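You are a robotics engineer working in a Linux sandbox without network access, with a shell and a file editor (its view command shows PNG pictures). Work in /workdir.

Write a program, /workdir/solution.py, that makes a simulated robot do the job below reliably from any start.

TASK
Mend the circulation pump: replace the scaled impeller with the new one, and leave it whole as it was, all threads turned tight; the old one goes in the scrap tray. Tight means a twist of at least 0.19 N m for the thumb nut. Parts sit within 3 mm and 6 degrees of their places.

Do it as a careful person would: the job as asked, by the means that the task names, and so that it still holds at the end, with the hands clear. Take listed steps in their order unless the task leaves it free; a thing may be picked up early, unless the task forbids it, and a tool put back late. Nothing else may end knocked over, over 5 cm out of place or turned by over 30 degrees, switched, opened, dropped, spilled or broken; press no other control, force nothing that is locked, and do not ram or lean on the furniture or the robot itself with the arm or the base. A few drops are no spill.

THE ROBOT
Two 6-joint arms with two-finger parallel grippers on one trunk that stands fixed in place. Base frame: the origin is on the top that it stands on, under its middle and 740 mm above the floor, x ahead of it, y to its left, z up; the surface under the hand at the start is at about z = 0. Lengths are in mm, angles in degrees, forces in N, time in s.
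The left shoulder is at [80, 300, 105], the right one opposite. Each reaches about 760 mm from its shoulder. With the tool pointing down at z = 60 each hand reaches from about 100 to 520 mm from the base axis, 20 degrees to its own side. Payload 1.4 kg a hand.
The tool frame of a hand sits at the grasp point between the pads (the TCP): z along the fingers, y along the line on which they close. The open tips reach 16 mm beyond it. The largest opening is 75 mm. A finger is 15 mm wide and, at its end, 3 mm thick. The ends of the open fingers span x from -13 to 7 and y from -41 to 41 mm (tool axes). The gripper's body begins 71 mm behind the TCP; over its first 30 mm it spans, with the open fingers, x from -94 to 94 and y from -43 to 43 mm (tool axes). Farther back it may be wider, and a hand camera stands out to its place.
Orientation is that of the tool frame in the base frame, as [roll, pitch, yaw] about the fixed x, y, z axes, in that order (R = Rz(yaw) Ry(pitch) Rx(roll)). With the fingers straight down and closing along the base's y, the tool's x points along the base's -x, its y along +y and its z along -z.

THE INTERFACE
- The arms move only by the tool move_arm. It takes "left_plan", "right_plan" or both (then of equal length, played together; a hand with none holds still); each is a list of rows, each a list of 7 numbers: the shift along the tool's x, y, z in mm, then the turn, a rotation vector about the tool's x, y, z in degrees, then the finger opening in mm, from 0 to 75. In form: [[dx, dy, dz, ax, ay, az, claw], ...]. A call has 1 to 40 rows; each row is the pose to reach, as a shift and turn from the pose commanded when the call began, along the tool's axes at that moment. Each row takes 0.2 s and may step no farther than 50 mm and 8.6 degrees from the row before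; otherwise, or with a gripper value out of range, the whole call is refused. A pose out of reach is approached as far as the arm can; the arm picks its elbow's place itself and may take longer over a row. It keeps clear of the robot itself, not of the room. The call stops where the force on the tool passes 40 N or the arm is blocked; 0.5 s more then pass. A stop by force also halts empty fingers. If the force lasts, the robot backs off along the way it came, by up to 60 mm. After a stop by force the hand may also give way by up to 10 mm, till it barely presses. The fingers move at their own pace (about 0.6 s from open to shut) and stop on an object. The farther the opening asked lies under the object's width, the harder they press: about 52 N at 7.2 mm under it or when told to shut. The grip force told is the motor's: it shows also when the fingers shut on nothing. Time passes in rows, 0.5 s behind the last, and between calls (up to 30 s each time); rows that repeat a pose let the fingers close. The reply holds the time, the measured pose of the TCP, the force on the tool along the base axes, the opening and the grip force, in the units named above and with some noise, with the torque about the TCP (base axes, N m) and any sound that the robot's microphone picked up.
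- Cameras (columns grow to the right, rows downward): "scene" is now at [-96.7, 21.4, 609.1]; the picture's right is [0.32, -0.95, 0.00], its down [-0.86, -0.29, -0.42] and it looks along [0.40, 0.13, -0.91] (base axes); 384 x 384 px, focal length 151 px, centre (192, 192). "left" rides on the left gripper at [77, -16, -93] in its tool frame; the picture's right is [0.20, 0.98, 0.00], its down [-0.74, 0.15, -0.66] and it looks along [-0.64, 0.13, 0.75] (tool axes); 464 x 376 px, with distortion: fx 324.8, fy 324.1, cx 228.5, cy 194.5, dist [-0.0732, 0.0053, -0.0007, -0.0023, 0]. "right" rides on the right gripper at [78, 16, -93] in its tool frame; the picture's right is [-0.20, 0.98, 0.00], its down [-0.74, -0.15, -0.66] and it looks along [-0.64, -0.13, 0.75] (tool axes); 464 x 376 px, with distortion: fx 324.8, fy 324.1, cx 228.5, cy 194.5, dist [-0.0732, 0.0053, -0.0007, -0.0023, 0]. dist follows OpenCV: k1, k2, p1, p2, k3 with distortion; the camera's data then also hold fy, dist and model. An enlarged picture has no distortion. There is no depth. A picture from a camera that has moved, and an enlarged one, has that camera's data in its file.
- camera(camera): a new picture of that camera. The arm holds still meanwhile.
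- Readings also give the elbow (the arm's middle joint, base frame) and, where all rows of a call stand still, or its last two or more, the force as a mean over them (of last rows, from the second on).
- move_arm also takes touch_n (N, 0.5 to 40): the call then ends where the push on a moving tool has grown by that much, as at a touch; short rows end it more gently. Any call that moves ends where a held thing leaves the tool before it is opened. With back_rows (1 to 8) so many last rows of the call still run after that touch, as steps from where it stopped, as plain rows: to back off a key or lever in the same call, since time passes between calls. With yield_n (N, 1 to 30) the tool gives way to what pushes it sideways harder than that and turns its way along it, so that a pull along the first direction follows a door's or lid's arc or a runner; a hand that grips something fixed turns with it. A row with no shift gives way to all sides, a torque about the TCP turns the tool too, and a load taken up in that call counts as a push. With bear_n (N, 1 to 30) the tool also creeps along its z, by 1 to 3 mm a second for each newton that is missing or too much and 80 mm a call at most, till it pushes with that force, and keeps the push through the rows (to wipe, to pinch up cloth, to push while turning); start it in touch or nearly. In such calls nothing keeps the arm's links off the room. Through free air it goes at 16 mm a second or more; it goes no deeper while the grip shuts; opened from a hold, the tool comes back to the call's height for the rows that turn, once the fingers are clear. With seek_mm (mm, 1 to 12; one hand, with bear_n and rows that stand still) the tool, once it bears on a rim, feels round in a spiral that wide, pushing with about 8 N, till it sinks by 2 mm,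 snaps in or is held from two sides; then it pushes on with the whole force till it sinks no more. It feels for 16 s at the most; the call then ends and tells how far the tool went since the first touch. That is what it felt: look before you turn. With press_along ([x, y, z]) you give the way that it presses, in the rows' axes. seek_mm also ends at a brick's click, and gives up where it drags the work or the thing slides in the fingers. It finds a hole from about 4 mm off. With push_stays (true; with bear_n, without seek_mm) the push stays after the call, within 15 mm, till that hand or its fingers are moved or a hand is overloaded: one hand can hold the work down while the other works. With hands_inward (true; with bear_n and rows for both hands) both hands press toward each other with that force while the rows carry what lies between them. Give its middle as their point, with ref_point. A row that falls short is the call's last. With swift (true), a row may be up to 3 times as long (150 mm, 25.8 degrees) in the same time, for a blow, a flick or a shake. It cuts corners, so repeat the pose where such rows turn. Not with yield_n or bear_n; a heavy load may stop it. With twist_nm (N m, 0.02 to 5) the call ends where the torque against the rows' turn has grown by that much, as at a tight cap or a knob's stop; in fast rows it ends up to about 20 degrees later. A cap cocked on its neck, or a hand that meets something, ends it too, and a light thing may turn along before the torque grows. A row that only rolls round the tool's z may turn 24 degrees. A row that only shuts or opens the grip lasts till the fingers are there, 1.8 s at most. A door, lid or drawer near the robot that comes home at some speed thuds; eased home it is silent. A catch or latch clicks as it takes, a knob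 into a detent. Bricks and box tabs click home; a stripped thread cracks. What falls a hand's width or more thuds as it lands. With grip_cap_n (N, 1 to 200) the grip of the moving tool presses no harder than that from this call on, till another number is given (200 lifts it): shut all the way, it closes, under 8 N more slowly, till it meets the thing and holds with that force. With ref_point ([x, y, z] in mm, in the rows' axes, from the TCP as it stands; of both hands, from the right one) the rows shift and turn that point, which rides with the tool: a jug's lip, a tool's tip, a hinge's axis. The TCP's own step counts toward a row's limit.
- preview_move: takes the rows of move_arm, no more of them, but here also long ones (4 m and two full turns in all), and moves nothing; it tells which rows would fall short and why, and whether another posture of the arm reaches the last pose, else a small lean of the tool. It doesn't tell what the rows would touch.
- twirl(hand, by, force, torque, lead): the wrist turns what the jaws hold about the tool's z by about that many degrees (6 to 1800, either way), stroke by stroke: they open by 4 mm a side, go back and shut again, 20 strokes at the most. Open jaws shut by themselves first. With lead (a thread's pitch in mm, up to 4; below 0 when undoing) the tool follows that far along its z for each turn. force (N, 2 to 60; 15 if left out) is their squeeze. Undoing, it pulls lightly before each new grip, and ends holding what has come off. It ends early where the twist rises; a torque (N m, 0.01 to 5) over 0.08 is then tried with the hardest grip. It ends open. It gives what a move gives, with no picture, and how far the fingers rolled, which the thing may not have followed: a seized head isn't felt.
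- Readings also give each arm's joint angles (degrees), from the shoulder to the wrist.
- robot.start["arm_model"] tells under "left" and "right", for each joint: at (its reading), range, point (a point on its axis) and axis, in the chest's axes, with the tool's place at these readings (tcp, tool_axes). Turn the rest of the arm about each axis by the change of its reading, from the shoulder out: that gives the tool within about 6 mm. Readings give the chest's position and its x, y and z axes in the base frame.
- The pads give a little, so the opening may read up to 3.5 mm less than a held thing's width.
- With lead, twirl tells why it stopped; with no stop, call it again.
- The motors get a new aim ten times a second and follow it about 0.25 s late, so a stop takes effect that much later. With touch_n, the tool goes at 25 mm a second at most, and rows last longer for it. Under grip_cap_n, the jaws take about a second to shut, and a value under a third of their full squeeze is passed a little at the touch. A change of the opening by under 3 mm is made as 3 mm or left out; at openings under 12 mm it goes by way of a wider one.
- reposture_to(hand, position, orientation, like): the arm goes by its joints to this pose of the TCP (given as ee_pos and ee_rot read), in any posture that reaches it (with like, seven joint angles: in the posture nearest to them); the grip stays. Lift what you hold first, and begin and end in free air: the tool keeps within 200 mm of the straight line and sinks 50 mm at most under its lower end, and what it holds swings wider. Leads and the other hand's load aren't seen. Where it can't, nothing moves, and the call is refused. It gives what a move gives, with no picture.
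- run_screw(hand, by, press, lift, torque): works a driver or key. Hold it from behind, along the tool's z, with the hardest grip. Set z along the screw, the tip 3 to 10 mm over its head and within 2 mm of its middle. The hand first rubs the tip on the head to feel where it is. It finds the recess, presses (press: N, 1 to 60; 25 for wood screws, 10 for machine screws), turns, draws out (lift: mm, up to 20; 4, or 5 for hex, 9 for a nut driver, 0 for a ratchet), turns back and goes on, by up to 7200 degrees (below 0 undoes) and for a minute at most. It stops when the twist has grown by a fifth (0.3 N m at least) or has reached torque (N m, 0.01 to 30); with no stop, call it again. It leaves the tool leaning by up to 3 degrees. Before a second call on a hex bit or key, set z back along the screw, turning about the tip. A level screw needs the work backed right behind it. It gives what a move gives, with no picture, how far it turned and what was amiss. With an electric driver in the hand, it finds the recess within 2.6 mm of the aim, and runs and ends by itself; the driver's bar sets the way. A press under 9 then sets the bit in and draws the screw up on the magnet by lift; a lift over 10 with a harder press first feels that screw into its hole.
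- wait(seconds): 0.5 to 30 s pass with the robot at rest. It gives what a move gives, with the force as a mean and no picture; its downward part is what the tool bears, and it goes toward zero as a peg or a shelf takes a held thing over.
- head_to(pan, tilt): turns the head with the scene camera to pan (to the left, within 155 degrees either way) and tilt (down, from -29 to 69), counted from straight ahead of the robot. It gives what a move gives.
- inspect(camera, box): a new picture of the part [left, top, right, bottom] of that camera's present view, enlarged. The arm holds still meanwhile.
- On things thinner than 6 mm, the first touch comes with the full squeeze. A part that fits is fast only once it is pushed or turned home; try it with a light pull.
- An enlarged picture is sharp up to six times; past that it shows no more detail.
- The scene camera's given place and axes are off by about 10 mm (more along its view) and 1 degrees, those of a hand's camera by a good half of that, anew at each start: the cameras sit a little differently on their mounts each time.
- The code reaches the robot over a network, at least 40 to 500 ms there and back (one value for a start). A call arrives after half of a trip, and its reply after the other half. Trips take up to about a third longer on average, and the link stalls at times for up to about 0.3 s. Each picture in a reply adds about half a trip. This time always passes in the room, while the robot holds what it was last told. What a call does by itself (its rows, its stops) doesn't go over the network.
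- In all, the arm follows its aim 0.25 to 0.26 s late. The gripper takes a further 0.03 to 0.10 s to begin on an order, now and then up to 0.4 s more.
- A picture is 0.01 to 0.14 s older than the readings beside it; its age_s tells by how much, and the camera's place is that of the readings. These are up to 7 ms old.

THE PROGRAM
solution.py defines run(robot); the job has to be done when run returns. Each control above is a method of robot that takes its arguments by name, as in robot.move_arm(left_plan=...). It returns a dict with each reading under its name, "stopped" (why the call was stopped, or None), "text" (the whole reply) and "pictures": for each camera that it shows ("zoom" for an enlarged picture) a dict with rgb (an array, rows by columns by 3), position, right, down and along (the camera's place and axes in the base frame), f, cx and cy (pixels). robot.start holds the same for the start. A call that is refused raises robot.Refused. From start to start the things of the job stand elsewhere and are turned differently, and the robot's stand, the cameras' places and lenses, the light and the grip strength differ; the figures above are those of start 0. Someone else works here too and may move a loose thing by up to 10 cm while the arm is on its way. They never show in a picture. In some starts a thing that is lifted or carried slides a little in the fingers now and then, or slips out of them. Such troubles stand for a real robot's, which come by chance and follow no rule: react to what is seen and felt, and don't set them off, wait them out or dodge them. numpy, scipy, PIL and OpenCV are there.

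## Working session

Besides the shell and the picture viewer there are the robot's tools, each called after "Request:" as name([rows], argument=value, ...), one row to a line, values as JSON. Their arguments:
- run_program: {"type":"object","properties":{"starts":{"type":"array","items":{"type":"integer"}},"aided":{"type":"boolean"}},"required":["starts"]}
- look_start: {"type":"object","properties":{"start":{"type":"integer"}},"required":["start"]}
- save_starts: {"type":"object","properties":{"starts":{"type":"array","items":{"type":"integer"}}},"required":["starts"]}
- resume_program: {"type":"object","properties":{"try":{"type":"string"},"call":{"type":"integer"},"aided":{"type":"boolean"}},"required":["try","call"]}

Start 0 reads:
t: 0.0
left_ee_pos: [397.6, 296.9, 122.2]
left_ee_rot: [-179.8, -0.7, -180.0]
left_force: [0.1, -0.6, 0.6]
left_moment: [0.0, 0.02, 0.01]
left_gripper_width: 75.0
left_gripper_force: 0.0
left_joint angles: [0.4, 25.3, 0.0, 74.3, 81.1, 89.8, 0.4]
left_elbow: [193.1, 299.0, 344.1]
right_ee_pos: [302.9, -297.1, 174.2]
right_ee_rot: [179.9, 26.6, -179.5]
right_force: [-0.3, 0.4, 0.1]
right_moment: [0.01, -0.02, 0.0]
right_gripper_width: 75.0
right_gripper_force: 0.1
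right_joint angles: [0.6, -20.2, 0.0, 111.1, 62.5, 90.0, 0.1]
right_elbow: [-11.2, -301.0, 353.1]
chest position: [0.2, 0.0, 104.9]
chest axes: [[1.0, 0.0, 0.0], [0.0, 1.0, 0.0], [0.0, 0.0, 1.0]]
head pan, tilt: [18.7, 65.2]
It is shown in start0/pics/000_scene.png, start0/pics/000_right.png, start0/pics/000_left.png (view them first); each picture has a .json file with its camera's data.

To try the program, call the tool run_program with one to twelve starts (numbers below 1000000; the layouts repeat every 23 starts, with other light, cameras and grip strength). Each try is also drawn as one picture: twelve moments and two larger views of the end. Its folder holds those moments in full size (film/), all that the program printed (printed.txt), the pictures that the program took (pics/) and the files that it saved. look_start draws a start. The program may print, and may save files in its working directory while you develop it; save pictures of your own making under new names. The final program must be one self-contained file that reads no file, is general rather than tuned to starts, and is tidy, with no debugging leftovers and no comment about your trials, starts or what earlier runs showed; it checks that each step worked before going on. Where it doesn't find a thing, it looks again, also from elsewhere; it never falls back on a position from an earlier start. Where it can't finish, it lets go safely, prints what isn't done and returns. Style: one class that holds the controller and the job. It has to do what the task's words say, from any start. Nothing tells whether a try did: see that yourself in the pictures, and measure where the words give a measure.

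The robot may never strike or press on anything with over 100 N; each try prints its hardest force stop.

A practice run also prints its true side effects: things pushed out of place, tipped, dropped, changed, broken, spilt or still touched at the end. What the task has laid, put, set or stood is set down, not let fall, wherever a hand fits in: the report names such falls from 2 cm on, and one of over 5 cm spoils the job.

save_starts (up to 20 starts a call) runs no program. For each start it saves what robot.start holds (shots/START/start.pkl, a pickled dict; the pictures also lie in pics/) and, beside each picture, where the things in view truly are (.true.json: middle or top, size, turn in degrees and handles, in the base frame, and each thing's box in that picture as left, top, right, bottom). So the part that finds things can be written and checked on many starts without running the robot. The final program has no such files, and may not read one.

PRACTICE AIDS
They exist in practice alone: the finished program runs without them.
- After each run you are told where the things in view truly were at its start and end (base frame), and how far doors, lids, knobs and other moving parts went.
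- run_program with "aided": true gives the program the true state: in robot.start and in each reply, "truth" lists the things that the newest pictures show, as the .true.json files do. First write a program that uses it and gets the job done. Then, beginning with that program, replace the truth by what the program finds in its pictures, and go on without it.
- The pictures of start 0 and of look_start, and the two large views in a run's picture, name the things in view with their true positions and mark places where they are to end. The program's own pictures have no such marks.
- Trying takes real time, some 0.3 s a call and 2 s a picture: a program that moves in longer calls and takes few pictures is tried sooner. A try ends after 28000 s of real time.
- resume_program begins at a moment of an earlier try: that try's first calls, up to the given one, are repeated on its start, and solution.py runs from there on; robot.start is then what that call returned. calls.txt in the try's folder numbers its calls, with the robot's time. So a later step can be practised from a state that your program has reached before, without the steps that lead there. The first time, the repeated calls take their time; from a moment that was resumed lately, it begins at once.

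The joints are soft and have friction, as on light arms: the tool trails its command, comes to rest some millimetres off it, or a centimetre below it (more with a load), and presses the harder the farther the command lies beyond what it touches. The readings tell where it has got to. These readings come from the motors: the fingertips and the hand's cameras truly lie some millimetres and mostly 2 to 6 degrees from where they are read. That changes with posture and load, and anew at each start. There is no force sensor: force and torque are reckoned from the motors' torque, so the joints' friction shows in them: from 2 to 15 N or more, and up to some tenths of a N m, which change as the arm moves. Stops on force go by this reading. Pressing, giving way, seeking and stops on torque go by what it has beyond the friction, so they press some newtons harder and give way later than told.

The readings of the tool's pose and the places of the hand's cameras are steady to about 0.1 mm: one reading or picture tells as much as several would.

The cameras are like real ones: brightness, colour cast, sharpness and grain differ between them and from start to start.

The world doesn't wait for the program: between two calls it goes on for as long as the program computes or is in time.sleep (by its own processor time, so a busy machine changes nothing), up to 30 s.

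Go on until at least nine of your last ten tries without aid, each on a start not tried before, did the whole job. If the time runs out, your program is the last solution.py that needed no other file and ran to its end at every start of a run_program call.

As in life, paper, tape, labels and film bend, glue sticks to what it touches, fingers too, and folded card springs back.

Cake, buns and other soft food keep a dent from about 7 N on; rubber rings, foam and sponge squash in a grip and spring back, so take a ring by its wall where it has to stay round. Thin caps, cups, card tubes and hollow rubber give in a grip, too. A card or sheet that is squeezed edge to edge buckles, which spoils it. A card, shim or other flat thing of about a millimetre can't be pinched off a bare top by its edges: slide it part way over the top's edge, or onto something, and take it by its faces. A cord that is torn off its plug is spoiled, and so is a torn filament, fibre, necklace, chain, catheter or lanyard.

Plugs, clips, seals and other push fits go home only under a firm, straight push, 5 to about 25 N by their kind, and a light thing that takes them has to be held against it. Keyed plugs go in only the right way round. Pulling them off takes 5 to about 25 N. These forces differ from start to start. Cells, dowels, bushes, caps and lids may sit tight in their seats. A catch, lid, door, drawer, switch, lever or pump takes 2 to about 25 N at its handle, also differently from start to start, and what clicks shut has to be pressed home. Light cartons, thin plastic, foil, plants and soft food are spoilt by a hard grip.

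```bash
cd /workdir; ls -laR . | head -50; cat start0/pics/*.json; nproc; free -g; python3 -c "import sys,numpy,scipy,cv2;print(sys.version,numpy.__version__,scipy.__version__,cv2.__version__)"
```

```text
.:
total 16
drwxr-xr-x  4 agent agent 4096 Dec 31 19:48 .
drwxr-xr-x 22 root  root  4096 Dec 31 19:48 ..
drwxr-xr-x  2 agent agent 4096 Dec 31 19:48 pics
drwxr-xr-x  3 agent agent 4096 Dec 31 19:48 start0

./pics:
total 8
drwxr-xr-x 2 agent agent 4096 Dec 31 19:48 .
drwxr-xr-x 4 agent agent 4096 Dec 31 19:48 ..

./start0:
total 12
drwxr-xr-x 3 agent agent 4096 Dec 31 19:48 .
drwxr-xr-x 4 agent agent 4096 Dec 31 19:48 ..
drwxr-xr-x 2 agent agent 4096 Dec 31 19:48 pics

./start0/pics:
total 720
drwxr-xr-x 2 agent agent   4096 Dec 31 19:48 .
drwxr-xr-x 3 agent agent   4096 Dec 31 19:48 ..
-rw-r--r-- 1 agent agent    274 Jan  1  1970 000_left.json
-rw-r--r-- 1 agent agent 215619 Jan  1  1970 000_left.png
-rw-r--r-- 1 agent agent    277 Jan  1  1970 000_right.json
-rw-r--r-- 1 agent agent 251035 Jan  1  1970 000_right.png
-rw-r--r-- 1 agent agent    194 Jan  1  1970 000_scene.json
-rw-r--r-- 1 agent agent 242865 Jan  1  1970 000_scene.png
{"position": [322.2, 280.1, 216.6], "right": [-0.2025, 0.9793, -0.0003], "down": [0.7472, 0.1548, 0.6463], "along": [0.6329, 0.1306, -0.763], "f": 324.8, "cx": 228.5, "cy": 194.5, "fy": 324.1, "dist": [-0.0732, 0.0053, -0.0007, -0.0023, 0], "model": "radial", "age_s": 0.04}{"position": [192.5, -282.3, 222.9], "right": [0.1731, 0.9805, 0.0926], "down": [0.3678, -0.1515, 0.9175], "along": [0.9137, -0.1247, -0.3868], "f": 324.8, "cx": 228.5, "cy": 194.5, "fy": 324.1, "dist": [-0.0732, 0.0053, -0.0007, -0.0023, 0], "model": "radial", "age_s": 0.043}{"position": [-96.7, 21.4, 609.1], "right": [0.3208, -0.9472, 0.0], "down": [-0.8596, -0.2911,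 -0.4199], "along": [0.3977, 0.1347, -0.9076], "f": 151.2, "cx": 192.0, "cy": 192.0, "age_s": 0.032}2
               total        used        free      shared  buff/cache   available
Mem:               3           0           3           0           0           3
Swap:              0           0           0
3.13.15 (main, Aug  5 2026, 12:25:43) [GCC 15.3.0] 2.3.5 1.16.1 4.12.0
```

View /workdir/start0/pics/000_scene.png

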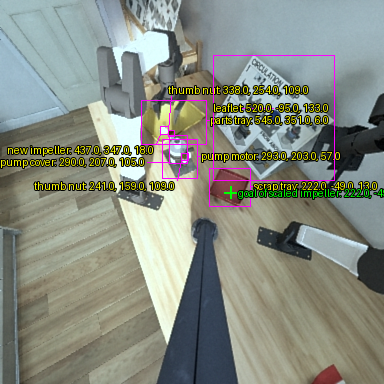

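View /workdir/start0/pics/000_right.png

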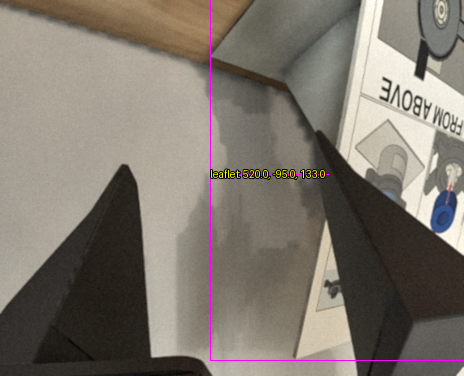

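View /workdir/start0/pics/000_left.png

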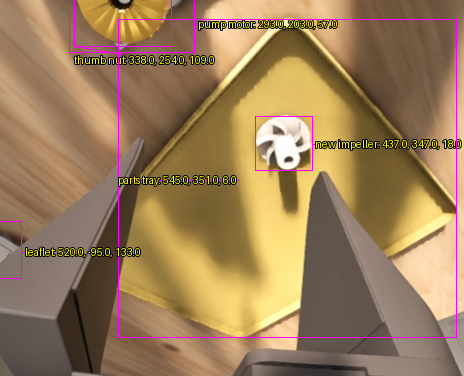

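Request:
save_starts(starts=[0,1,2,3,4,5,6,7,8,9,10,11,12,13,14,15,16,17,18,19])

```text
shots/0: start.pkl, pics/000_scene.true.json, pics/000_right.true.json, pics/000_left.true.json
shots/1: start.pkl, pics/000_scene.true.json, pics/000_right.true.json, pics/000_left.true.json
shots/2: start.pkl, pics/000_scene.true.json, pics/000_right.true.json, pics/000_left.true.json
shots/3: start.pkl, pics/000_scene.true.json, pics/000_right.true.json, pics/000_left.true.json
shots/4: start.pkl, pics/000_scene.true.json, pics/000_right.true.json, pics/000_left.true.json
shots/5: start.pkl, pics/000_scene.true.json, pics/000_right.true.json, pics/000_left.true.json
shots/6: start.pkl, pics/000_scene.true.json, pics/000_right.true.json, pics/000_left.true.json
shots/7: start.pkl, pics/000_scene.true.json, pics/000_right.true.json, pics/000_left.true.json
shots/8: start.pkl, pics/000_scene.true.json, pics/000_right.true.json, pics/000_left.true.json
shots/9: start.pkl, pics/000_scene.true.json, pics/000_right.true.json, pics/000_left.true.json
shots/10: start.pkl, pics/000_scene.true.json, pics/000_right.true.json, pics/000_left.true.json
shots/11: start.pkl, pics/000_scene.true.json, pics/000_right.true.json, pics/000_left.true.json
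shots/12: start.pkl, pics/000_scene.true.json, pics/000_right.true.json, pics/000_left.true.json
shots/13: start.pkl, pics/000_scene.true.json, pics/000_right.true.json, pics/000_left.true.json
shots/14: start.pkl, pics/000_scene.true.json, pics/000_right.true.json, pics/000_left.true.json
shots/15: start.pkl, pics/000_scene.true.json, pics/000_right.true.json, pics/000_left.true.json
shots/16: start.pkl, pics/000_scene.true.json, pics/000_right.true.json, pics/000_left.true.json
shots/17: start.pkl, pics/000_scene.true.json, pics/000_right.true.json, pics/000_left.true.json
shots/18: start.pkl, pics/000_scene.true.json, pics/000_right.true.json, pics/000_left.true.json
shots/19: start.pkl, pics/000_scene.true.json, pics/000_right.true.json, pics/000_left.true.json
```

```bash
cd /workdir; ls -R . | head -40
```

```text
.:
pics
shots
start0

./pics:

./shots:
0
1
10
11
12
13
14
15
16
17
18
19
2
3
4
5
6
7
8
9

./shots/0:
pics
start.pkl

./shots/0/pics:
000_left.json
000_left.png
000_left.true.json
000_right.json
000_right.png
000_right.true.json
```

Request:
save_starts(starts=[20,21,22,23,24,25,26,27,28,29,30,31,32,33,34,35,36,37,38,39])

```text
shots/20: start.pkl, pics/000_scene.true.json, pics/000_right.true.json, pics/000_left.true.json
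shots/21: start.pkl, pics/000_scene.true.json, pics/000_right.true.json, pics/000_left.true.json
shots/22: start.pkl, pics/000_scene.true.json, pics/000_right.true.json, pics/000_left.true.json
shots/23: start.pkl, pics/000_scene.true.json, pics/000_right.true.json, pics/000_left.true.json
shots/24: start.pkl, pics/000_scene.true.json, pics/000_right.true.json, pics/000_left.true.json
shots/25: start.pkl, pics/000_scene.true.json, pics/000_right.true.json, pics/000_left.true.json
shots/26: start.pkl, pics/000_scene.true.json, pics/000_right.true.json, pics/000_left.true.json
shots/27: start.pkl, pics/000_scene.true.json, pics/000_right.true.json, pics/000_left.true.json
shots/28: start.pkl, pics/000_scene.true.json, pics/000_right.true.json, pics/000_left.true.json
shots/29: start.pkl, pics/000_scene.true.json, pics/000_right.true.json, pics/000_left.true.json
shots/30: start.pkl, pics/000_scene.true.json, pics/000_right.true.json, pics/000_left.true.json
shots/31: start.pkl, pics/000_scene.true.json, pics/000_right.true.json, pics/000_left.true.json
shots/32: start.pkl, pics/000_scene.true.json, pics/000_right.true.json, pics/000_left.true.json
shots/33: start.pkl, pics/000_scene.true.json, pics/000_right.true.json, pics/000_left.true.json
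shots/34: start.pkl, pics/000_scene.true.json, pics/000_right.true.json, pics/000_left.true.json
shots/35: start.pkl, pics/000_scene.true.json, pics/000_right.true.json, pics/000_left.true.json
shots/36: start.pkl, pics/000_scene.true.json, pics/000_right.true.json, pics/000_left.true.json
shots/37: start.pkl, pics/000_scene.true.json, pics/000_right.true.json, pics/000_left.true.json
shots/38: start.pkl, pics/000_scene.true.json, pics/000_right.true.json, pics/000_left.true.json
shots/39: start.pkl, pics/000_scene.true.json, pics/000_right.true.json, pics/000_left.true.json
```

```bash
cd /workdir; cat shots/0/pics/*.true.json; python3 -c "
import pickle
d=pickle.load(open('shots/0/start.pkl','rb'))
for k,v in d.items():
    if k=='pictures':
        for c,p in v.items(): print(c,{a:(b.shape if a=='rgb' else b) for a,b in p.items()})
    else: print(k,repr(v))
"
```

```text
{"time_s": 0.0, "things": [{"name": "pump motor", "centre": [293.0, 203.0, 57.0], "size": [170.0, 120.0, 113.0], "yaw": -136.0, "tilt": 0, "foot_top_z": [0.0, 113.0], "box": [69, -9, 194, 52]}, {"name": "new impeller", "centre": [437.0, 347.0, 18.0], "size": [42.0, 42.0, 28.0], "yaw": -122.0, "tilt": 0, "foot_top_z": [4.0, 32.0], "box": [255, 116, 312, 170]}, {"name": "pump cover", "centre": [290.0, 207.0, 105.0], "size": [156.0, 76.0, 47.0], "yaw": -136.0, "tilt": 0, "foot_top_z": [82.0, 129.0]}, {"name": "thumb nut", "centre": [338.0, 254.0, 109.0], "size": [26.0, 26.0, 16.0], "yaw": -136.0, "tilt": 0, "foot_top_z": [101.0, 117.0], "box": [74, -9, 171, 46]}, {"name": "thumb nut", "centre": [241.0, 159.0, 109.0], "size": [26.0, 26.0, 16.0], "yaw": -136.0, "tilt": 0, "foot_top_z": [101.0, 117.0]}, {"name": "scrap", "top": [222.0, -49.0, 4.0], "size": [134.0, 134.0], "yaw": -98.0}, {"name": "parts tray",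 "centre": [545.0, 351.0, 6.0], "size": [250.0, 310.0, 12.0], "yaw": -122.0, "tilt": 0, "foot_top_z": [0.0, 12.0], "box": [118, 19, 456, 337]}, {"name": "leaflet", "centre": [520.0, -95.0, 133.0], "size": [420.0, 193.0, 265.0], "yaw": -135.0, "tilt": 0, "foot_top_z": [0.0, 265.0], "box": [-18, 221, 21, 278]}, {"name": "scrap tray", "centre": [222.0, -49.0, 13.0], "size": [140.0, 140.0, 25.0], "yaw": -98.0, "tilt": 0, "foot_top_z": [0.0, 25.0]}]}{"time_s": 0.0, "things": [{"name": "pump motor", "centre": [293.0, 203.0, 57.0], "size": [170.0, 120.0, 113.0], "yaw": -136.0, "tilt": 0, "foot_top_z": [0.0, 113.0]}, {"name": "new impeller", "centre": [437.0, 347.0, 18.0], "size": [42.0, 42.0, 28.0], "yaw": -122.0, "tilt": 0, "foot_top_z": [4.0, 32.0]}, {"name": "pump cover", "centre": [290.0, 207.0, 105.0], "size": [156.0, 76.0, 47.0], "yaw": -136.0, "tilt": 0, "foot_top_z": [82.0, 129.0]}, {"name": "thumb nut", "centre": [338.0, 254.0, 109.0], "size": [26.0, 26.0, 16.0], "yaw": -136.0, "tilt": 0, "foot_top_z": [101.0, 117.0]}, {"name": "thumb nut", "centre": [241.0, 159.0, 109.0], "size": [26.0, 26.0, 16.0], "yaw": -136.0, "tilt": 0, "foot_top_z": [101.0, 117.0]}, {"name": "scrap", "top": [222.0, -49.0, 4.0], "size": [134.0, 134.0], "yaw": -98.0}, {"name": "parts tray", "centre": [545.0, 351.0, 6.0], "size": [250.0, 310.0, 12.0], "yaw": -122.0, "tilt": 0, "foot_top_z": [0.0, 12.0]}, {"name": "leaflet", "centre": [520.0, -95.0, 133.0], "size": [420.0, 193.0, 265.0], "yaw": -135.0, "tilt": 0, "foot_top_z": [0.0, 265.0], "box": [210, -9, 468, 360]}, {"name": "scrap tray", "centre": [222.0, -49.0, 13.0], "size": [140.0, 140.0, 25.0], "yaw": -98.0, "tilt": 0, "foot_top_z": [0.0, 25.0]}]}{"time_s": 0.0, "things": [{"name": "pump motor", "centre": [293.0, 203.0, 57.0], "size": [170.0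, 120.0, 113.0], "yaw": -136.0, "tilt": 0, "foot_top_z": [0.0, 113.0], "box": [162, 139, 197, 178]}, {"name": "new impeller", "centre": [437.0, 347.0, 18.0], "size": [42.0, 42.0, 28.0], "yaw": -122.0, "tilt": 0, "foot_top_z": [4.0, 32.0], "box": [160, 126, 168, 134]}, {"name": "pump cover", "centre": [290.0, 207.0, 105.0], "size": [156.0, 76.0, 47.0], "yaw": -136.0, "tilt": 0, "foot_top_z": [82.0, 129.0], "box": [169, 135, 187, 163]}, {"name": "thumb nut", "centre": [338.0, 254.0, 109.0], "size": [26.0, 26.0, 16.0], "yaw": -136.0, "tilt": 0, "foot_top_z": [101.0, 117.0], "box": [168, 130, 174, 136]}, {"name": "thumb nut", "centre": [241.0, 159.0, 109.0], "size": [26.0, 26.0, 16.0], "yaw": -136.0, "tilt": 0, "foot_top_z": [101.0, 117.0], "box": [181, 153, 188, 160]}, {"name": "scrap", "top": [222.0, -49.0, 4.0], "size": [134.0, 134.0], "yaw": -98.0}, {"name": "parts tray", "centre": [545.0, 351.0, 6.0], "size": [250.0, 310.0, 12.0], "yaw": -122.0, "tilt": 0, "foot_top_z": [0.0, 12.0], "box": [141, 100, 206, 144]}, {"name": "leaflet", "centre": [520.0, -95.0, 133.0], "size": [420.0, 193.0, 265.0], "yaw": -135.0, "tilt": 0, "foot_top_z": [0.0, 265.0], "box": [213, 55, 334, 180]}, {"name": "scrap tray", "centre": [222.0, -49.0, 13.0], "size": [140.0, 140.0, 25.0], "yaw": -98.0, "tilt": 0, "foot_top_z": [0.0, 25.0], "box": [209, 168, 250, 206]}]}stopped None
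text 't: 0.0\nleft_ee_pos: [397.6, 296.9, 122.2]\nleft_ee_rot: [-179.8, -0.7, -180.0]\nleft_force: [0.1, -0.6, 0.6]\nleft_moment: [0.0, 0.02, 0.01]\nleft_gripper_width: 75.0\nleft_gripper_force: 0.0\nleft_joint angles: [0.4, 25.3, 0.0, 74.3, 81.1, 89.8, 0.4]\nleft_elbow: [193.1, 299.0, 344.1]\nright_ee_pos: [302.9, -297.1, 174.2]\nright_ee_rot: [179.9, 26.6, -179.5]\nright_force: [-0.3, 0.4, 0.1]\nright_moment: [0.01, -0.02, 0.0]\nright_gripper_width: 75.0\nright_gripper_force: 0.1\nright_joint angles: [0.6, -20.2, 0.0, 111.1, 62.5, 90.0, 0.1]\nright_elbow: [-11.2, -301.0, 353.1]\nchest position: [0.2, 0.0, 104.9]\nchest axes: [[1.0, 0.0, 0.0], [0.0, 1.0, 0.0], [0.0, 0.0, 1.0]]\nhead pan, tilt: [18.7, 65.2]'
t 0.0
left_ee_pos [397.6, 296.9, 122.2]
left_ee_rot [-179.8, -0.7, -180.0]
left_force [0.1, -0.6, 0.6]
left_moment [0.0, 0.02, 0.01]
left_gripper_width 75.0
left_gripper_force 0.0
left_joint angles [0.4, 25.3, 0.0, 74.3, 81.1, 89.8, 0.4]
left_elbow [193.1, 299.0, 344.1]
right_ee_pos [302.9, -297.1, 174.2]
right_ee_rot [179.9, 26.6, -179.5]
right_force [-0.3, 0.4, 0.1]
right_moment [0.01, -0.02, 0.0]
right_gripper_width 75.0
right_gripper_force 0.1
right_joint angles [0.6, -20.2, 0.0, 111.1, 62.5, 90.0, 0.1]
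right_elbow [-11.2, -301.0, 353.1]
chest position [0.2, 0.0, 104.9]
chest axes [[1.0, 0.0, 0.0], [0.0, 1.0, 0.0], [0.0, 0.0, 1.0]]
head pan, tilt [18.7, 65.2]
scene {'position': array([-96.7,  21.4, 609.1]), 'right': array([ 0.3208, -0.9472,  0.    ]), 'down': array([-0.8596, -0.2911, -0.4199]), 'along': array([ 0.3977,  0.1347, -0.9076]), 'f': 151.2, 'cx': 192.0, 'cy': 192.0, 'age_s': 0.032, 'rgb': (384, 384, 3)}
right {'position': array([ 192.5, -282.3,  222.9]), 'right': array([0.1731, 0.9805, 0.0926]), 'down': array([ 0.3678, -0.1515,  0.9175]), 'along': array([ 0.9137, -0.1247, -0.3868]), 'f': 324.8, 'cx': 228.5, 'cy': 194.5, 'fy': 324.1, 'dist': array([-0.0732,  0.0053, -0.0007, -0.0023,  0.    ]), 'model': 'radial', 'age_s': 0.043, 'rgb': (376, 464, 3)}
left {'position': array([322.2, 280.1, 216.6]), 'right': array([-2.025e-01,  9.793e-01, -3.000e-04]), 'down': array([0.7472, 0.1548, 0.6463]), 'along': array([ 0.6329,  0.1306, -0.763 ]), 'f': 324.8, 'cx': 228.5, 'cy': 194.5, 'fy': 324.1, 'dist': array([-0.0732,  0.0053, -0.0007, -0.0023,  0.    ]), 'model': 'radial', 'age_s': 0.04, 'rgb': (376, 464, 3)}
arm_model {'left': {'at': [0.42, 25.31, 0.01, 74.29, 81.1, 89.81, 0.44], 'range': [[-148.0, 173.0], [-88.0, 118.0], [0.0, 0.0], [2.0, 175.0], [-88.0, 88.0], [2.0, 178.0], [-118.0, 118.0]], 'point': [[60.0, 300.0, -40.9], [80.0, 299.8, 0.0], [80.0, 299.8, 0.0], [192.9, 299.0, 238.7], [444.5, 297.2, 256.9], [483.0, 296.9, 182.5], [443.1, 297.1, 147.7]], 'axis': [[0.0, 0.0, -1.0], [0.0073, 1.0, 0.0], [0.0, 0.0, 0.0], [0.0073, 1.0, 0.0], [0.0073, 1.0, 0.0], [0.9999, -0.0073, -0.0123], [0.0124, 0.0033, 0.9999]], 'slides': [False, False, False, False, False, False, False], 'tcp': [397.5, 296.7, 17.2], 'tool_axes': [[-0.9999, -0.0004, 0.0124], [-0.0004, 1.0, -0.0033], [-0.0124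, -0.0033, -0.9999]]}, 'right': {'at': [0.63, -20.23, 0.0, 111.12, 62.47, 89.95, 0.13], 'range': [[-148.0, 173.0], [-88.0, 118.0], [0.0, 0.0], [2.0, 175.0], [-88.0, 88.0], [2.0, 178.0], [-118.0, 118.0]], 'point': [[60.0, -300.0, -40.9], [80.0, -299.8, 0.0], [80.0, -299.8, 0.0], [-11.3, -300.8, 247.8], [234.6, -298.0, 303.9], [303.1, -297.3, 255.5], [283.6, -297.5, 206.2]], 'axis': [[0.0, 0.0, 1.0], [-0.011, 0.9999, 0.0], [0.0, 0.0, 0.0], [-0.011, 0.9999, 0.0], [-0.011, 0.9999, 0.0], [-0.8938, -0.0099, -0.4483], [0.4482, 0.0058, -0.8939]], 'slides': [False, False, False, False, False, False, False], 'tcp': [303.0, -297.1, 69.4], 'tool_axes': [[-0.8939, -0.0076, -0.4483], [-0.0094, 1.0, 0.0018], [0.4482, 0.0058, -0.8939]]}}
```

Request:
look_start(start=0)

```text
t: 0.0
left_ee_pos: [397.6, 296.9, 122.2]
left_ee_rot: [-179.8, -0.7, -180.0]
left_force: [0.1, -0.6, 0.6]
left_moment: [0.0, 0.02, 0.01]
left_gripper_width: 75.0
left_gripper_force: 0.0
left_joint angles: [0.4, 25.3, 0.0, 74.3, 81.1, 89.8, 0.4]
left_elbow: [193.1, 299.0, 344.1]
right_ee_pos: [302.9, -297.1, 174.2]
right_ee_rot: [179.9, 26.6, -179.5]
right_force: [-0.3, 0.4, 0.1]
right_moment: [0.01, -0.02, 0.0]
right_gripper_width: 75.0
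right_gripper_force: 0.1
right_joint angles: [0.6, -20.2, 0.0, 111.1, 62.5, 90.0, 0.1]
right_elbow: [-11.2, -301.0, 353.1]
chest position: [0.2, 0.0, 104.9]
chest axes: [[1.0, 0.0, 0.0], [0.0, 1.0, 0.0], [0.0, 0.0, 1.0]]
head pan, tilt: [18.7, 65.2]
pictures: runs/003_start0/pics/000_scene.png, runs/003_start0/pics/000_right.png, runs/003_start0/pics/000_left.png
```

```bash
cd /workdir; mkdir -p dev; cat > dev/lay.py <<'E'
import json,pickle,numpy as np
for s in range(40):
    d=pickle.load(open(f'shots/{s}/start.pkl','rb'))
    T=json.load(open(f'shots/{s}/pics/000_scene.true.json'))['things']
    o=f'{s:2d} head{d["head pan, tilt"]} cam{d["pictures"]["scene"]["position"].round()} '
    o+='L'+str(np.round(d['left_ee_pos']).astype(int))+'R'+str(np.round(d['right_ee_pos']).astype(int))
    print(o)
    if s<23:
      print('    ',' | '.join(f"{t['name'][:9]} {[int(x) for x in t.get('centre',t.get('top'))]} {int(t['yaw'])}" for t in T if t['name']!='scrap'))
E
python3 dev/lay.py
python3 - <<'E'
import pickle,cv2,numpy as np
ims=[]
for s in range(12):
    d=pickle.load(open(f'/workdir/shots/{s}/start.pkl','rb'))
    ims.append(d['pictures']['scene']['rgb'][:,:,::-1])
cv2.imwrite('/workdir/dev/m.png',np.vstack([np.hstack(ims[i*4:i*4+4]) for i in range(3)]))
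E
```

```text
 0 head[18.7, 65.2] cam[-97.  21. 609.] L[398 297 122]R[ 303 -297  174]
     pump moto [293, 203, 57] -136 | new impel [437, 347, 18] -122 | pump cove [290, 207, 105] -136 | thumb nut [338, 254, 109] -136 | thumb nut [241, 159, 109] -136 | parts tra [545, 351, 6] -122 | leaflet [520, -95, 133] -135 | scrap tra [222, -49, 13] -98
 1 head[7.4, 57.5] cam[-83.  10. 619.] L[394 297 142]R[ 307 -296  180]
     pump moto [378, 119, 57] -115 | new impel [500, 359, 18] -133 | pump cove [373, 121, 105] -115 | thumb nut [402, 183, 109] -115 | thumb nut [345, 60, 109] -115 | parts tra [607, 342, 6] -133 | leaflet [499, -105, 133] -133 | scrap tra [215, -67, 13] -155
 2 head[12.4, 66.8] cam[-97.  14. 607.] L[396 296 143]R[ 307 -299  180]
     pump moto [282, 84, 57] -139 | new impel [432, 337, 18] -135 | pump cove [279, 88, 105] -139 | thumb nut [331, 132, 109] -139 | thumb nut [227, 44, 109] -139 | parts tra [538, 315, 6] -135 | scrap tra [167, -79, 13] -133 | leaflet [520, -95, 133] -135
 3 head[19.2, 56.8] cam[-86.  26. 620.] L[160 537 131]R[ 298 -244  139]
     pump moto [387, 246, 57] 167 | new impel [478, 432, 18] -135 | pump cove [389, 251, 105] 167 | thumb nut [455, 236, 109] 167 | thumb nut [322, 267, 109] 167 | scrap tra [192, 21, 13] -137 | leaflet [555, 11, 133] -135
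 4 head[24.5, 62.5] cam[-96.  29. 612.] L[397 296 128]R[ 300 -243  293]
     pump moto [297, 275, 57] -136 | new impel [450, 411, 18] -133 | pump cove [293, 278, 105] -136 | thumb nut [342, 325, 109] -136 | thumb nut [244, 231, 109] -136 | parts tra [556, 393, 6] -133 | scrap tra [183, 67, 13] -44 | leaflet [520, -25, 133] -135
 5 head[21.9, 61.5] cam[-93.  27. 614.] L[396 297 131]R[ 298 -243  292]
     pump moto [331, 176, 57] -166 | new impel [468, 423, 18] -134 | pump cove [330, 181, 105] -166 | thumb nut [396, 197, 109] -166 | thumb nut [264, 164, 109] -166 | parts tra [575, 402, 6] -134 | leaflet [520, -25, 133] -135 | scrap tra [166, -19, 13] -131
 6 head[11.6, 56.3] cam[-82.  16. 620.] L[396 297 120]R[ 297 -244  126]
     pump moto [426, 143, 57] -121 | new impel [479, 375, 18] -125 | pump cove [422, 145, 105] -121 | thumb nut [457, 203, 109] -121 | thumb nut [387, 87, 109] -121 | parts tra [587, 372, 6] -125 | scrap tra [237, 2, 13] -174 | leaflet [555, -60, 133] -135
 7 head[30.5, 56.9] cam[-93.  40. 620.] L[387 221 128]R[ 397 -296  124]
     pump moto [287, 265, 57] -73 | new impel [123, 503, 18] -84 | pump cove [282, 264, 105] -74 | thumb nut [263, 329, 109] -75 | thumb nut [302, 199, 109] -73 | leaflet [485, 300, 133] -90 | scrap tra [220, 69, 13] -90 | parts tra [206, 573, 6] -84
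 8 head[25.9, 61.7] cam[-95.  31. 613.] L[398 296 115]R[ 299 -243  292]
     pump moto [298, 202, 57] -161 | new impel [455, 422, 18] -128 | pump cove [297, 206, 105] -161 | thumb nut [361, 228, 109] -161 | thumb nut [232, 184, 109] -161 | parts tra [563, 414, 6] -128 | leaflet [520, -25, 133] -135 | scrap tra [179, 4, 13] -141
 9 head[11.7, 60.1] cam[-88.  15. 615.] L[397 296 116]R[ 396 -297  122]
     pump moto [280, 113, 57] -101 | new impel [280, 316, 18] -91 | pump cove [276, 114, 105] -101 | thumb nut [288, 181, 109] -101 | thumb nut [263, 47, 109] -101 | parts tra [371, 374, 6] -91 | scrap tra [399, -205, 13] -95 | leaflet [635, 50, 133] -90
10 head[23.2, 56.8] cam[-88.  31. 620.] L[395 297 130]R[ 294 -244  152]
     pump moto [347, 271, 57] -144 | new impel [477, 453, 18] -125 | guide rin [344, 275, 88] -144 | pump cove [344, 275, 105] -144 | thumb nut [399, 315, 109] -144 | thumb nut [289, 235, 109] -144 | scaled im [344, 275, 82] -144 | parts tra [585, 451, 6] -125 | leaflet [555, 11, 133] -135 | scrap tra [222, 39, 13] -132
11 head[11.8, 63.0] cam[-92.  14. 612.] L[397 296 107]R[ 297 -244  127]
     pump moto [413, 129, 57] -95 | new impel [489, 400, 18] -133 | pump cove [408, 129, 105] -95 | thumb nut [415, 197, 109] -95 | thumb nut [402, 61, 109] -95 | parts tra [595, 383, 6] -133 | scrap tra [208, -37, 13] -155 | leaflet [555, -60, 133] -135
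12 head[11.7, 58.8] cam[-86.  15. 617.] L[397 296 126]R[ 307 -297  180]
     pump moto [339, 166, 57] -92 | new impel [529, 403, 18] -156 | pump cove [334, 166, 105] -92 | thumb nut [336, 234, 109] -92 | thumb nut [332, 98, 109] -92 | parts tra [621, 345, 6] -156 | leaflet [501, -110, 133] -134 | scrap tra [209, -49, 13] -131
13 head[20.6, 55.6] cam[-85.  28. 621.] L[398 296 108]R[ 297 -243  126]
     pump moto [410, 163, 57] -120 | new impel [477, 357, 18] -135 | pump cove [405, 165, 105] -120 | thumb nut [439, 224, 109] -120 | thumb nut [371, 107, 109] -120 | parts tra [583, 336, 6] -135 | scrap tra [197, -42, 13] -140 | leaflet [555, -60, 133] -135
14 head[27.8, 58.7] cam[-93.  35. 617.] L[397 297 127]R[ 298 -243  126]
     pump moto [370, 331, 57] -177 | guide rin [370, 336, 88] -177 | pump cove [370, 336, 105] -177 | thumb nut [438, 339, 109] -177 | scrap tra [316, 38, 13] -132 | parts tra [709, 417, 6] -144 | leaflet [575, -21, 133] -139
15 head[9.8, 54.1] cam[-79.  14. 624.] L[398 296 109]R[ 397 -297  125]
     pump moto [332, 82, 57] -121 | new impel [273, 318, 18] -87 | pump cove [328, 84, 105] -121 | thumb nut [363, 142, 109] -121 | thumb nut [293, 26, 109] -121 | parts tra [360, 382, 6] -87 | scrap tra [370, -191, 13] -86 | leaflet [635, 50, 133] -90
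16 head[47.2, 60.0] cam[-110.   54.  616.] L[189 623 125]R[ 397 -297  122]
     pump moto [220, 407, 57] -79 | new impel [113, 622, 18] -89 | pump cove [216, 406, 105] -79 | thumb nut [228, 339, 109] -79 | parts tra [201, 684, 6] -89 | leaflet [485, 350, 133] -90
17 head[17.3, 65.6] cam[-97.  20. 609.] L[398 296 121]R[ 300 -243  292]
     pump moto [263, 301, 57] -113 | new impel [438, 392, 18] -133 | pump cove [258, 303, 105] -113 | thumb nut [231, 240, 109] -113 | parts tra [545, 373, 6] -133 | leaflet [520, -25, 133] -135 | scrap tra [187, -12, 13] -143
18 head[9.0, 58.3] cam[-84.  12. 618.] L[398 296 126]R[ 298 -243  126]
     pump moto [348, 151, 57] -170 | new impel [449, 350, 18] -136 | pump cove [347, 155, 105] -170 | thumb nut [414, 168, 109] -170 | thumb nut [280, 143, 109] -170 | parts tra [555, 326, 6] -136 | scrap tra [216, -24, 13] -121 | leaflet [555, -60, 133] -135
19 head[28.1, 58.4] cam[-93.  36. 618.] L[399 299 118]R[ 298 -244  127]
     pump moto [349, 249, 57] -136 | new impel [479, 458, 18] -136 | guide rin [345, 253, 88] -136 | pump cove [345, 253, 105] -136 | thumb nut [394, 300, 109] -136 | thumb nut [297, 205, 109] -136 | scaled im [345, 253, 82] -136 | parts tra [584, 435, 6] -136 | leaflet [555, 11, 133] -135 | scrap tra [202, 36, 13] -142
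20 head[13.3, 58.4] cam[-86.  18. 618.] L[395 297 126]R[ 299 -243  128]
     pump moto [411, 114, 57] -179 | new impel [456, 347, 18] -137 | pump cove [410, 119, 105] -179 | thumb nut [342, 118, 109] -179 | parts tra [561, 322, 6] -137 | scrap tra [232, -25, 13] -126 | leaflet [560, -59, 133] -134
21 head[6.1, 56.5] cam[-82.   8. 620.] L[396 296 120]R[ 297 -243  126]
     pump moto [390, 160, 57] -126 | new impel [476, 376, 18] -116 | pump cove [386, 163, 105] -126 | thumb nut [427, 218, 109] -126 | thumb nut [346, 109, 109] -126 | parts tra [583, 390, 6] -116 | scrap tra [244, -18, 13] -165 | leaflet [590, -25, 133] -135
22 head[12.1, 52.2] cam[-78.  18. 626.] L[398 298 125]R[ 389 -221  120]
     pump moto [370, 240, 57] 172 | guide rin [370, 245, 88] 172 | pump cove [370, 245, 105] 172 | thumb nut [438, 235, 109] 172 | thumb nut [303, 255, 109] 172 | scaled im [370, 245, 82] 172 | scrap tra [296, 13, 13] -115 | parts tra [646, 431, 6] -136 | leaflet [626, 12, 133] -135
23 head[3.4, 63.7] cam[-91.   4. 611.] L[397 297 122]R[ 303 -297  174]
24 head[12.7, 52.3] cam[-78.  18. 626.] L[394 297 142]R[ 307 -296  180]
25 head[10.9, 67.1] cam[-97.  12. 607.] L[397 296 143]R[ 307 -299  180]
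26 head[28.1, 61.6] cam[-97.  34. 613.] L[160 537 132]R[ 298 -244  139]
27 head[24.4, 57.0] cam[-89.  32. 620.] L[397 296 127]R[ 300 -243  292]
28 head[11.1, 59.9] cam[-87.  14. 616.] L[396 297 131]R[ 298 -243  292]
29 head[13.6, 55.4] cam[-82.  19. 622.] L[396 297 121]R[ 297 -244  126]
30 head[43.2, 54.6] cam[-101.   56.  623.] L[388 220 128]R[ 397 -296  124]
31 head[28.2, 61.5] cam[-96.  34. 614.] L[398 297 115]R[ 299 -243  292]
32 head[4.7, 63.0] cam[-90.   6. 612.] L[397 296 116]R[ 396 -297  122]
33 head[13.3, 54.2] cam[-80.  19. 623.] L[395 297 130]R[ 294 -244  152]
34 head[22.3, 57.4] cam[-88.  30. 619.] L[397 296 107]R[ 297 -244  126]
35 head[14.0, 64.0] cam[-94.  16. 610.] L[397 297 126]R[ 307 -297  180]
36 head[6.1, 54.6] cam[-79.   9. 623.] L[398 297 108]R[ 297 -243  127]
37 head[13.7, 50.7] cam[-76.  20. 629.] L[397 297 126]R[ 298 -243  126]
38 head[9.6, 46.8] cam[-71.  15. 635.] L[398 296 109]R[ 398 -297  125]
39 head[47.7, 62.5] cam[-112.   52.  612.] L[188 623 124]R[ 396 -297  122]
```

View /workdir/dev/m.png

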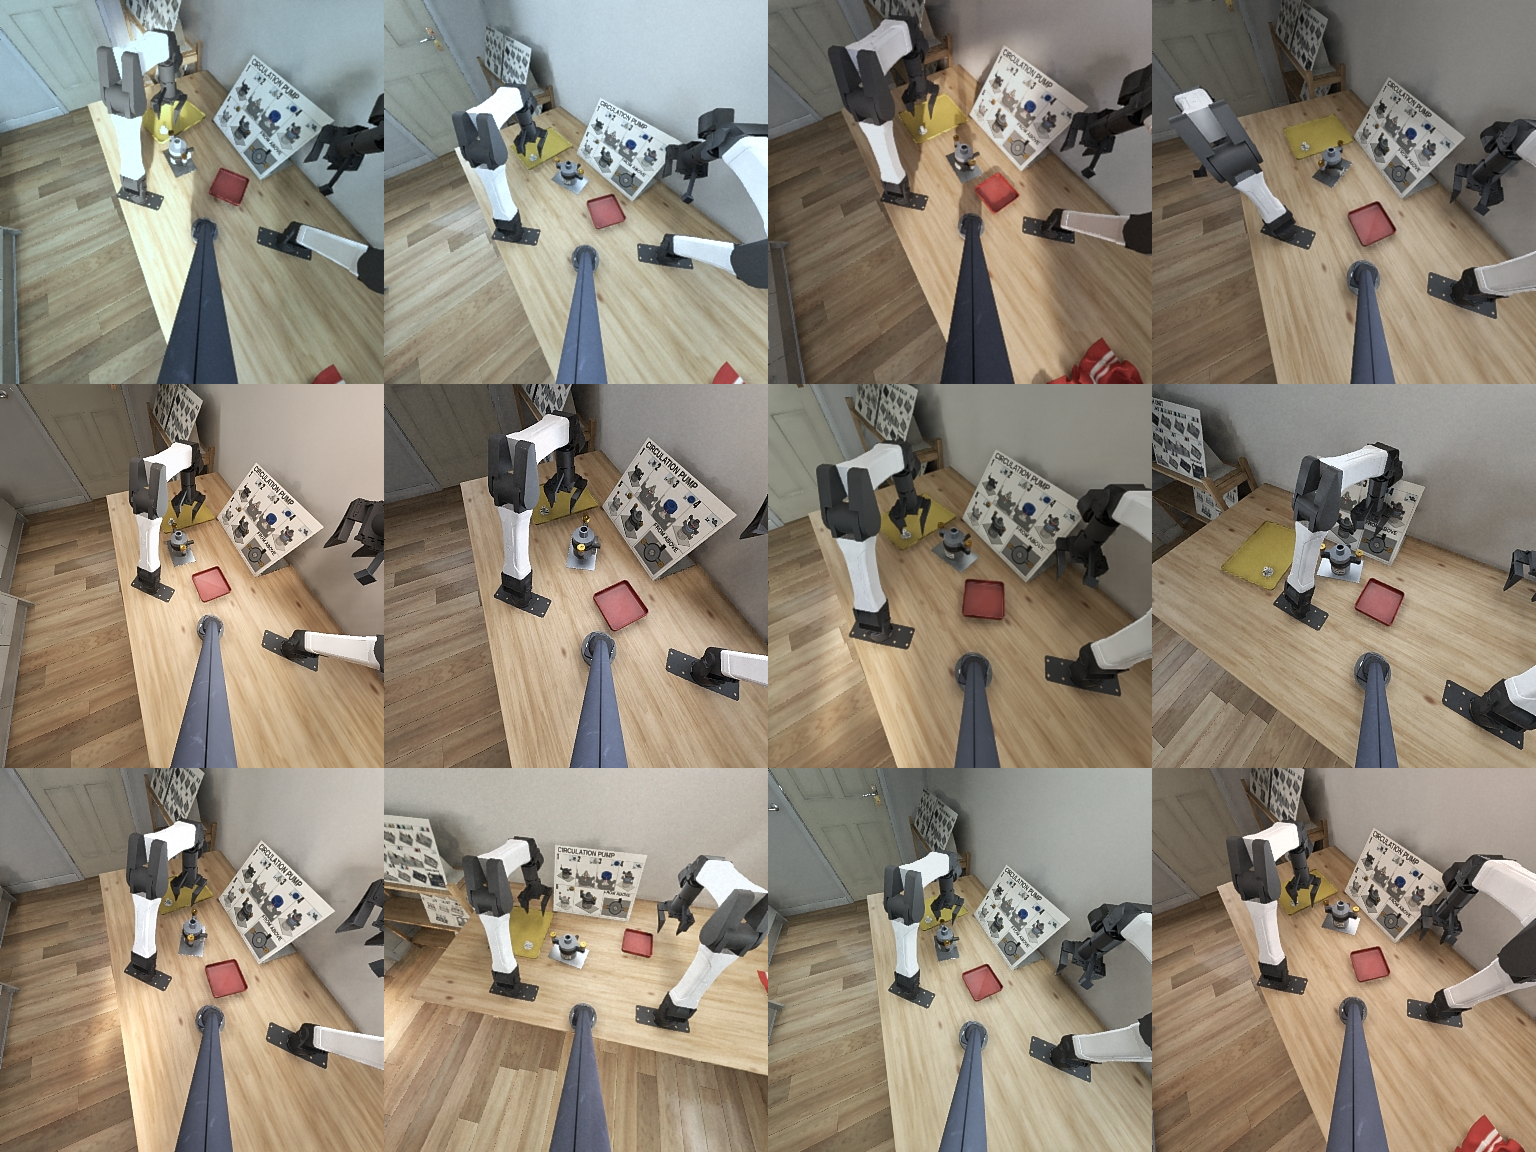

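```bash
cd /workdir; cat > solution.py <<'E'
import numpy as np
def run(robot):
    s=robot.start
    print([k for k in s])
    for t in s['truth']: print(t)
    r=robot.inspect(camera='scene',box=[165,70,275,160])
    print(r['text']); print({k:(v if k!='rgb' else v.shape) for k,v in r['pictures']['zoom'].items()})
    r=robot.inspect(camera='scene',box=[165,70,229,134])
    r=robot.inspect(camera='scene',box=[205,75,269,139])
    r=robot.inspect(camera='scene',box=[165,100,229,164])
    r=robot.inspect(camera='scene',box=[205,100,269,164])
    r=robot.inspect(camera='scene',box=[153,150,217,214])
    print(r['text']); print({k:(v if k!='rgb' else v.shape) for k,v in r['pictures']['zoom'].items()})
    r=robot.move_arm(left_plan=[[0,0,-20,0,0,0,75],[0,0,-50,0,0,0,75],[0,0,-80,0,0,0,75]])
    print(r['text']); print(r.keys(), r['pictures'].keys())
    print(robot.preview_move(left_plan=[[0,0,-20,0,0,0,75],[-500,0,-50,0,0,0,75]]))
E
```

```text
(no output)
```

Request:
run_program(starts=[9], aided=true)

```text
start 9: the program ran to its end; ended at 5 s after 8 calls; force stops 0; side effects: none; picture: runs/004_start9/film.png
truly, at the start (base frame, mm): pump motor middle [280.0, 113.0, 57.0], turned -101.0 degrees; new impeller middle [280.0, 316.0, 18.0], turned -91.0 degrees; pump cover middle [276.0, 114.0, 105.0], turned -101.0 degrees; thumb nut middle [288.0, 181.0, 109.0], turned -101.0 degrees; thumb nut middle [263.0, 47.0, 109.0], turned -101.0 degrees; scrap top [399.0, -205.0, 4.0], turned -95.0 degrees; parts tray middle [371.0, 374.0, 6.0], turned -91.0 degrees; scrap tray middle [399.0, -205.0, 13.0], turned -95.0 degrees; leaflet middle [635.0, 50.0, 133.0], turned -90.0 degrees
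truly, at the end (base frame, mm): pump motor middle [280.0, 113.0, 57.0], turned -101.0 degrees; new impeller middle [280.0, 316.0, 18.0], turned -91.0 degrees; pump cover middle [276.0, 114.0, 105.0], turned -101.0 degrees; thumb nut middle [288.0, 181.0, 109.0], turned -101.0 degrees; thumb nut middle [263.0, 47.0, 109.0], turned -101.0 degrees; scrap top [399.0, -205.0, 4.0], turned -95.0 degrees; scrap tray middle [399.0, -205.0, 13.0], turned -95.0 degrees; parts tray middle [371.0, 374.0, 6.0], turned -91.0 degrees; leaflet middle [635.0, 50.0, 133.0], turned -90.0 degrees
.1, 0.0]
right_moment: [-0.03, -0.01, 0.02]
right_gripper_width: 75.0
right_gripper_force: 0.0
right_joint angles: [0.4, 25.9, 0.0, 73.7, 82.0, 89.7, 0.4]
right_elbow: [195.9, -299.0, 342.1]
left joints allow a turn about the tool's z of: [120.0, -120.0]
chest position: [0.0, 0.2, 105.1]
chest axes: [[1.0, 0.0, 0.0], [0.0, 1.0, 0.0], [0.0, 0.0, 1.0]]
head pan, tilt: [11.7, 60.1]
dict_keys(['stopped', 'text', 't', 'left_ee_pos', 'left_ee_rot', 'left_force', 'left_moment', 'left_gripper_width', 'left_gripper_force', 'left_joint angles', 'left_elbow', 'left hand out of reach, approached as far as the arm can', 'right_ee_pos', 'right_ee_rot', 'right_force', 'right_moment', 'right_gripper_width', 'right_gripper_force', 'right_joint angles', 'right_elbow', "left joints allow a turn about the tool's z of", 'chest position', 'chest axes', 'head pan, tilt', 'truth', 'pictures']) dict_keys([])
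{'stopped': None, 'text': 'left hand would fall short: row 1, 2 (row 1: joint 4 at its end (1 is at the shoulder); short by 19.0 mm and 0.0 degrees; no clear posture reaches the last pose from here)', 'left hand would fall short': 'row 1, 2 (row 1: joint 4 at its end (1 is at the shoulder); short by 19.0 mm and 0.0 degrees; no clear posture reaches the last pose from here)', 'truth': [{'name': 'pump motor', 'centre': [280.0, 113.0, 57.0], 'size': [170.0, 120.0, 113.0], 'yaw': -101.0, 'tilt': 0, 'foot_top_z': [0.0, 113.0]}, {'name': 'new impeller', 'centre': [280.0, 316.0, 18.0], 'size': [42.0, 42.0, 28.0], 'yaw': -91.0, 'tilt': 0, 'foot_top_z': [4.0, 32.0]}, {'name': 'pump cover', 'centre': [276.0, 114.0, 105.0], 'size': [156.0, 76.0, 47.0], 'yaw': -101.0, 'tilt': 0, 'foot_top_z': [82.0, 129.0]}, {'name': 'thumb nut', 'centre': [288.0, 181.0, 109.0], 'size': [26.0, 26.0, 16.0], 'yaw': -101.0, 'tilt': 0, 'foot_top_z': [101.0, 117.0]}, {'name': 'thumb nut', 'centre': [263.0, 47.0, 109.0], 'size': [26.0, 26.0, 16.0], 'yaw': -101.0, 'tilt': 0, 'foot_top_z': [101.0, 117.0]}, {'name': 'scrap', 'top': [399.0, -205.0, 4.0], 'size': [134.0, 134.0], 'yaw': -95.0}, {'name': 'scrap tray', 'centre': [399.0, -205.0, 13.0], 'size': [140.0, 140.0, 25.0], 'yaw': -95.0, 'tilt': 0, 'foot_top_z': [0.0, 25.0]}, {'name': 'parts tray', 'centre': [371.0, 374.0, 6.0], 'size': [250.0, 310.0, 12.0], 'yaw': -91.0, 'tilt': 0, 'foot_top_z': [0.0, 12.0]}, {'name': 'leaflet', 'centre': [635.0, 50.0, 133.0], 'size': [420.0, 193.0, 265.0], 'yaw': -90.0, 'tilt': 0, 'foot_top_z': [0.0, 265.0]}], 'pictures': {}}
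```

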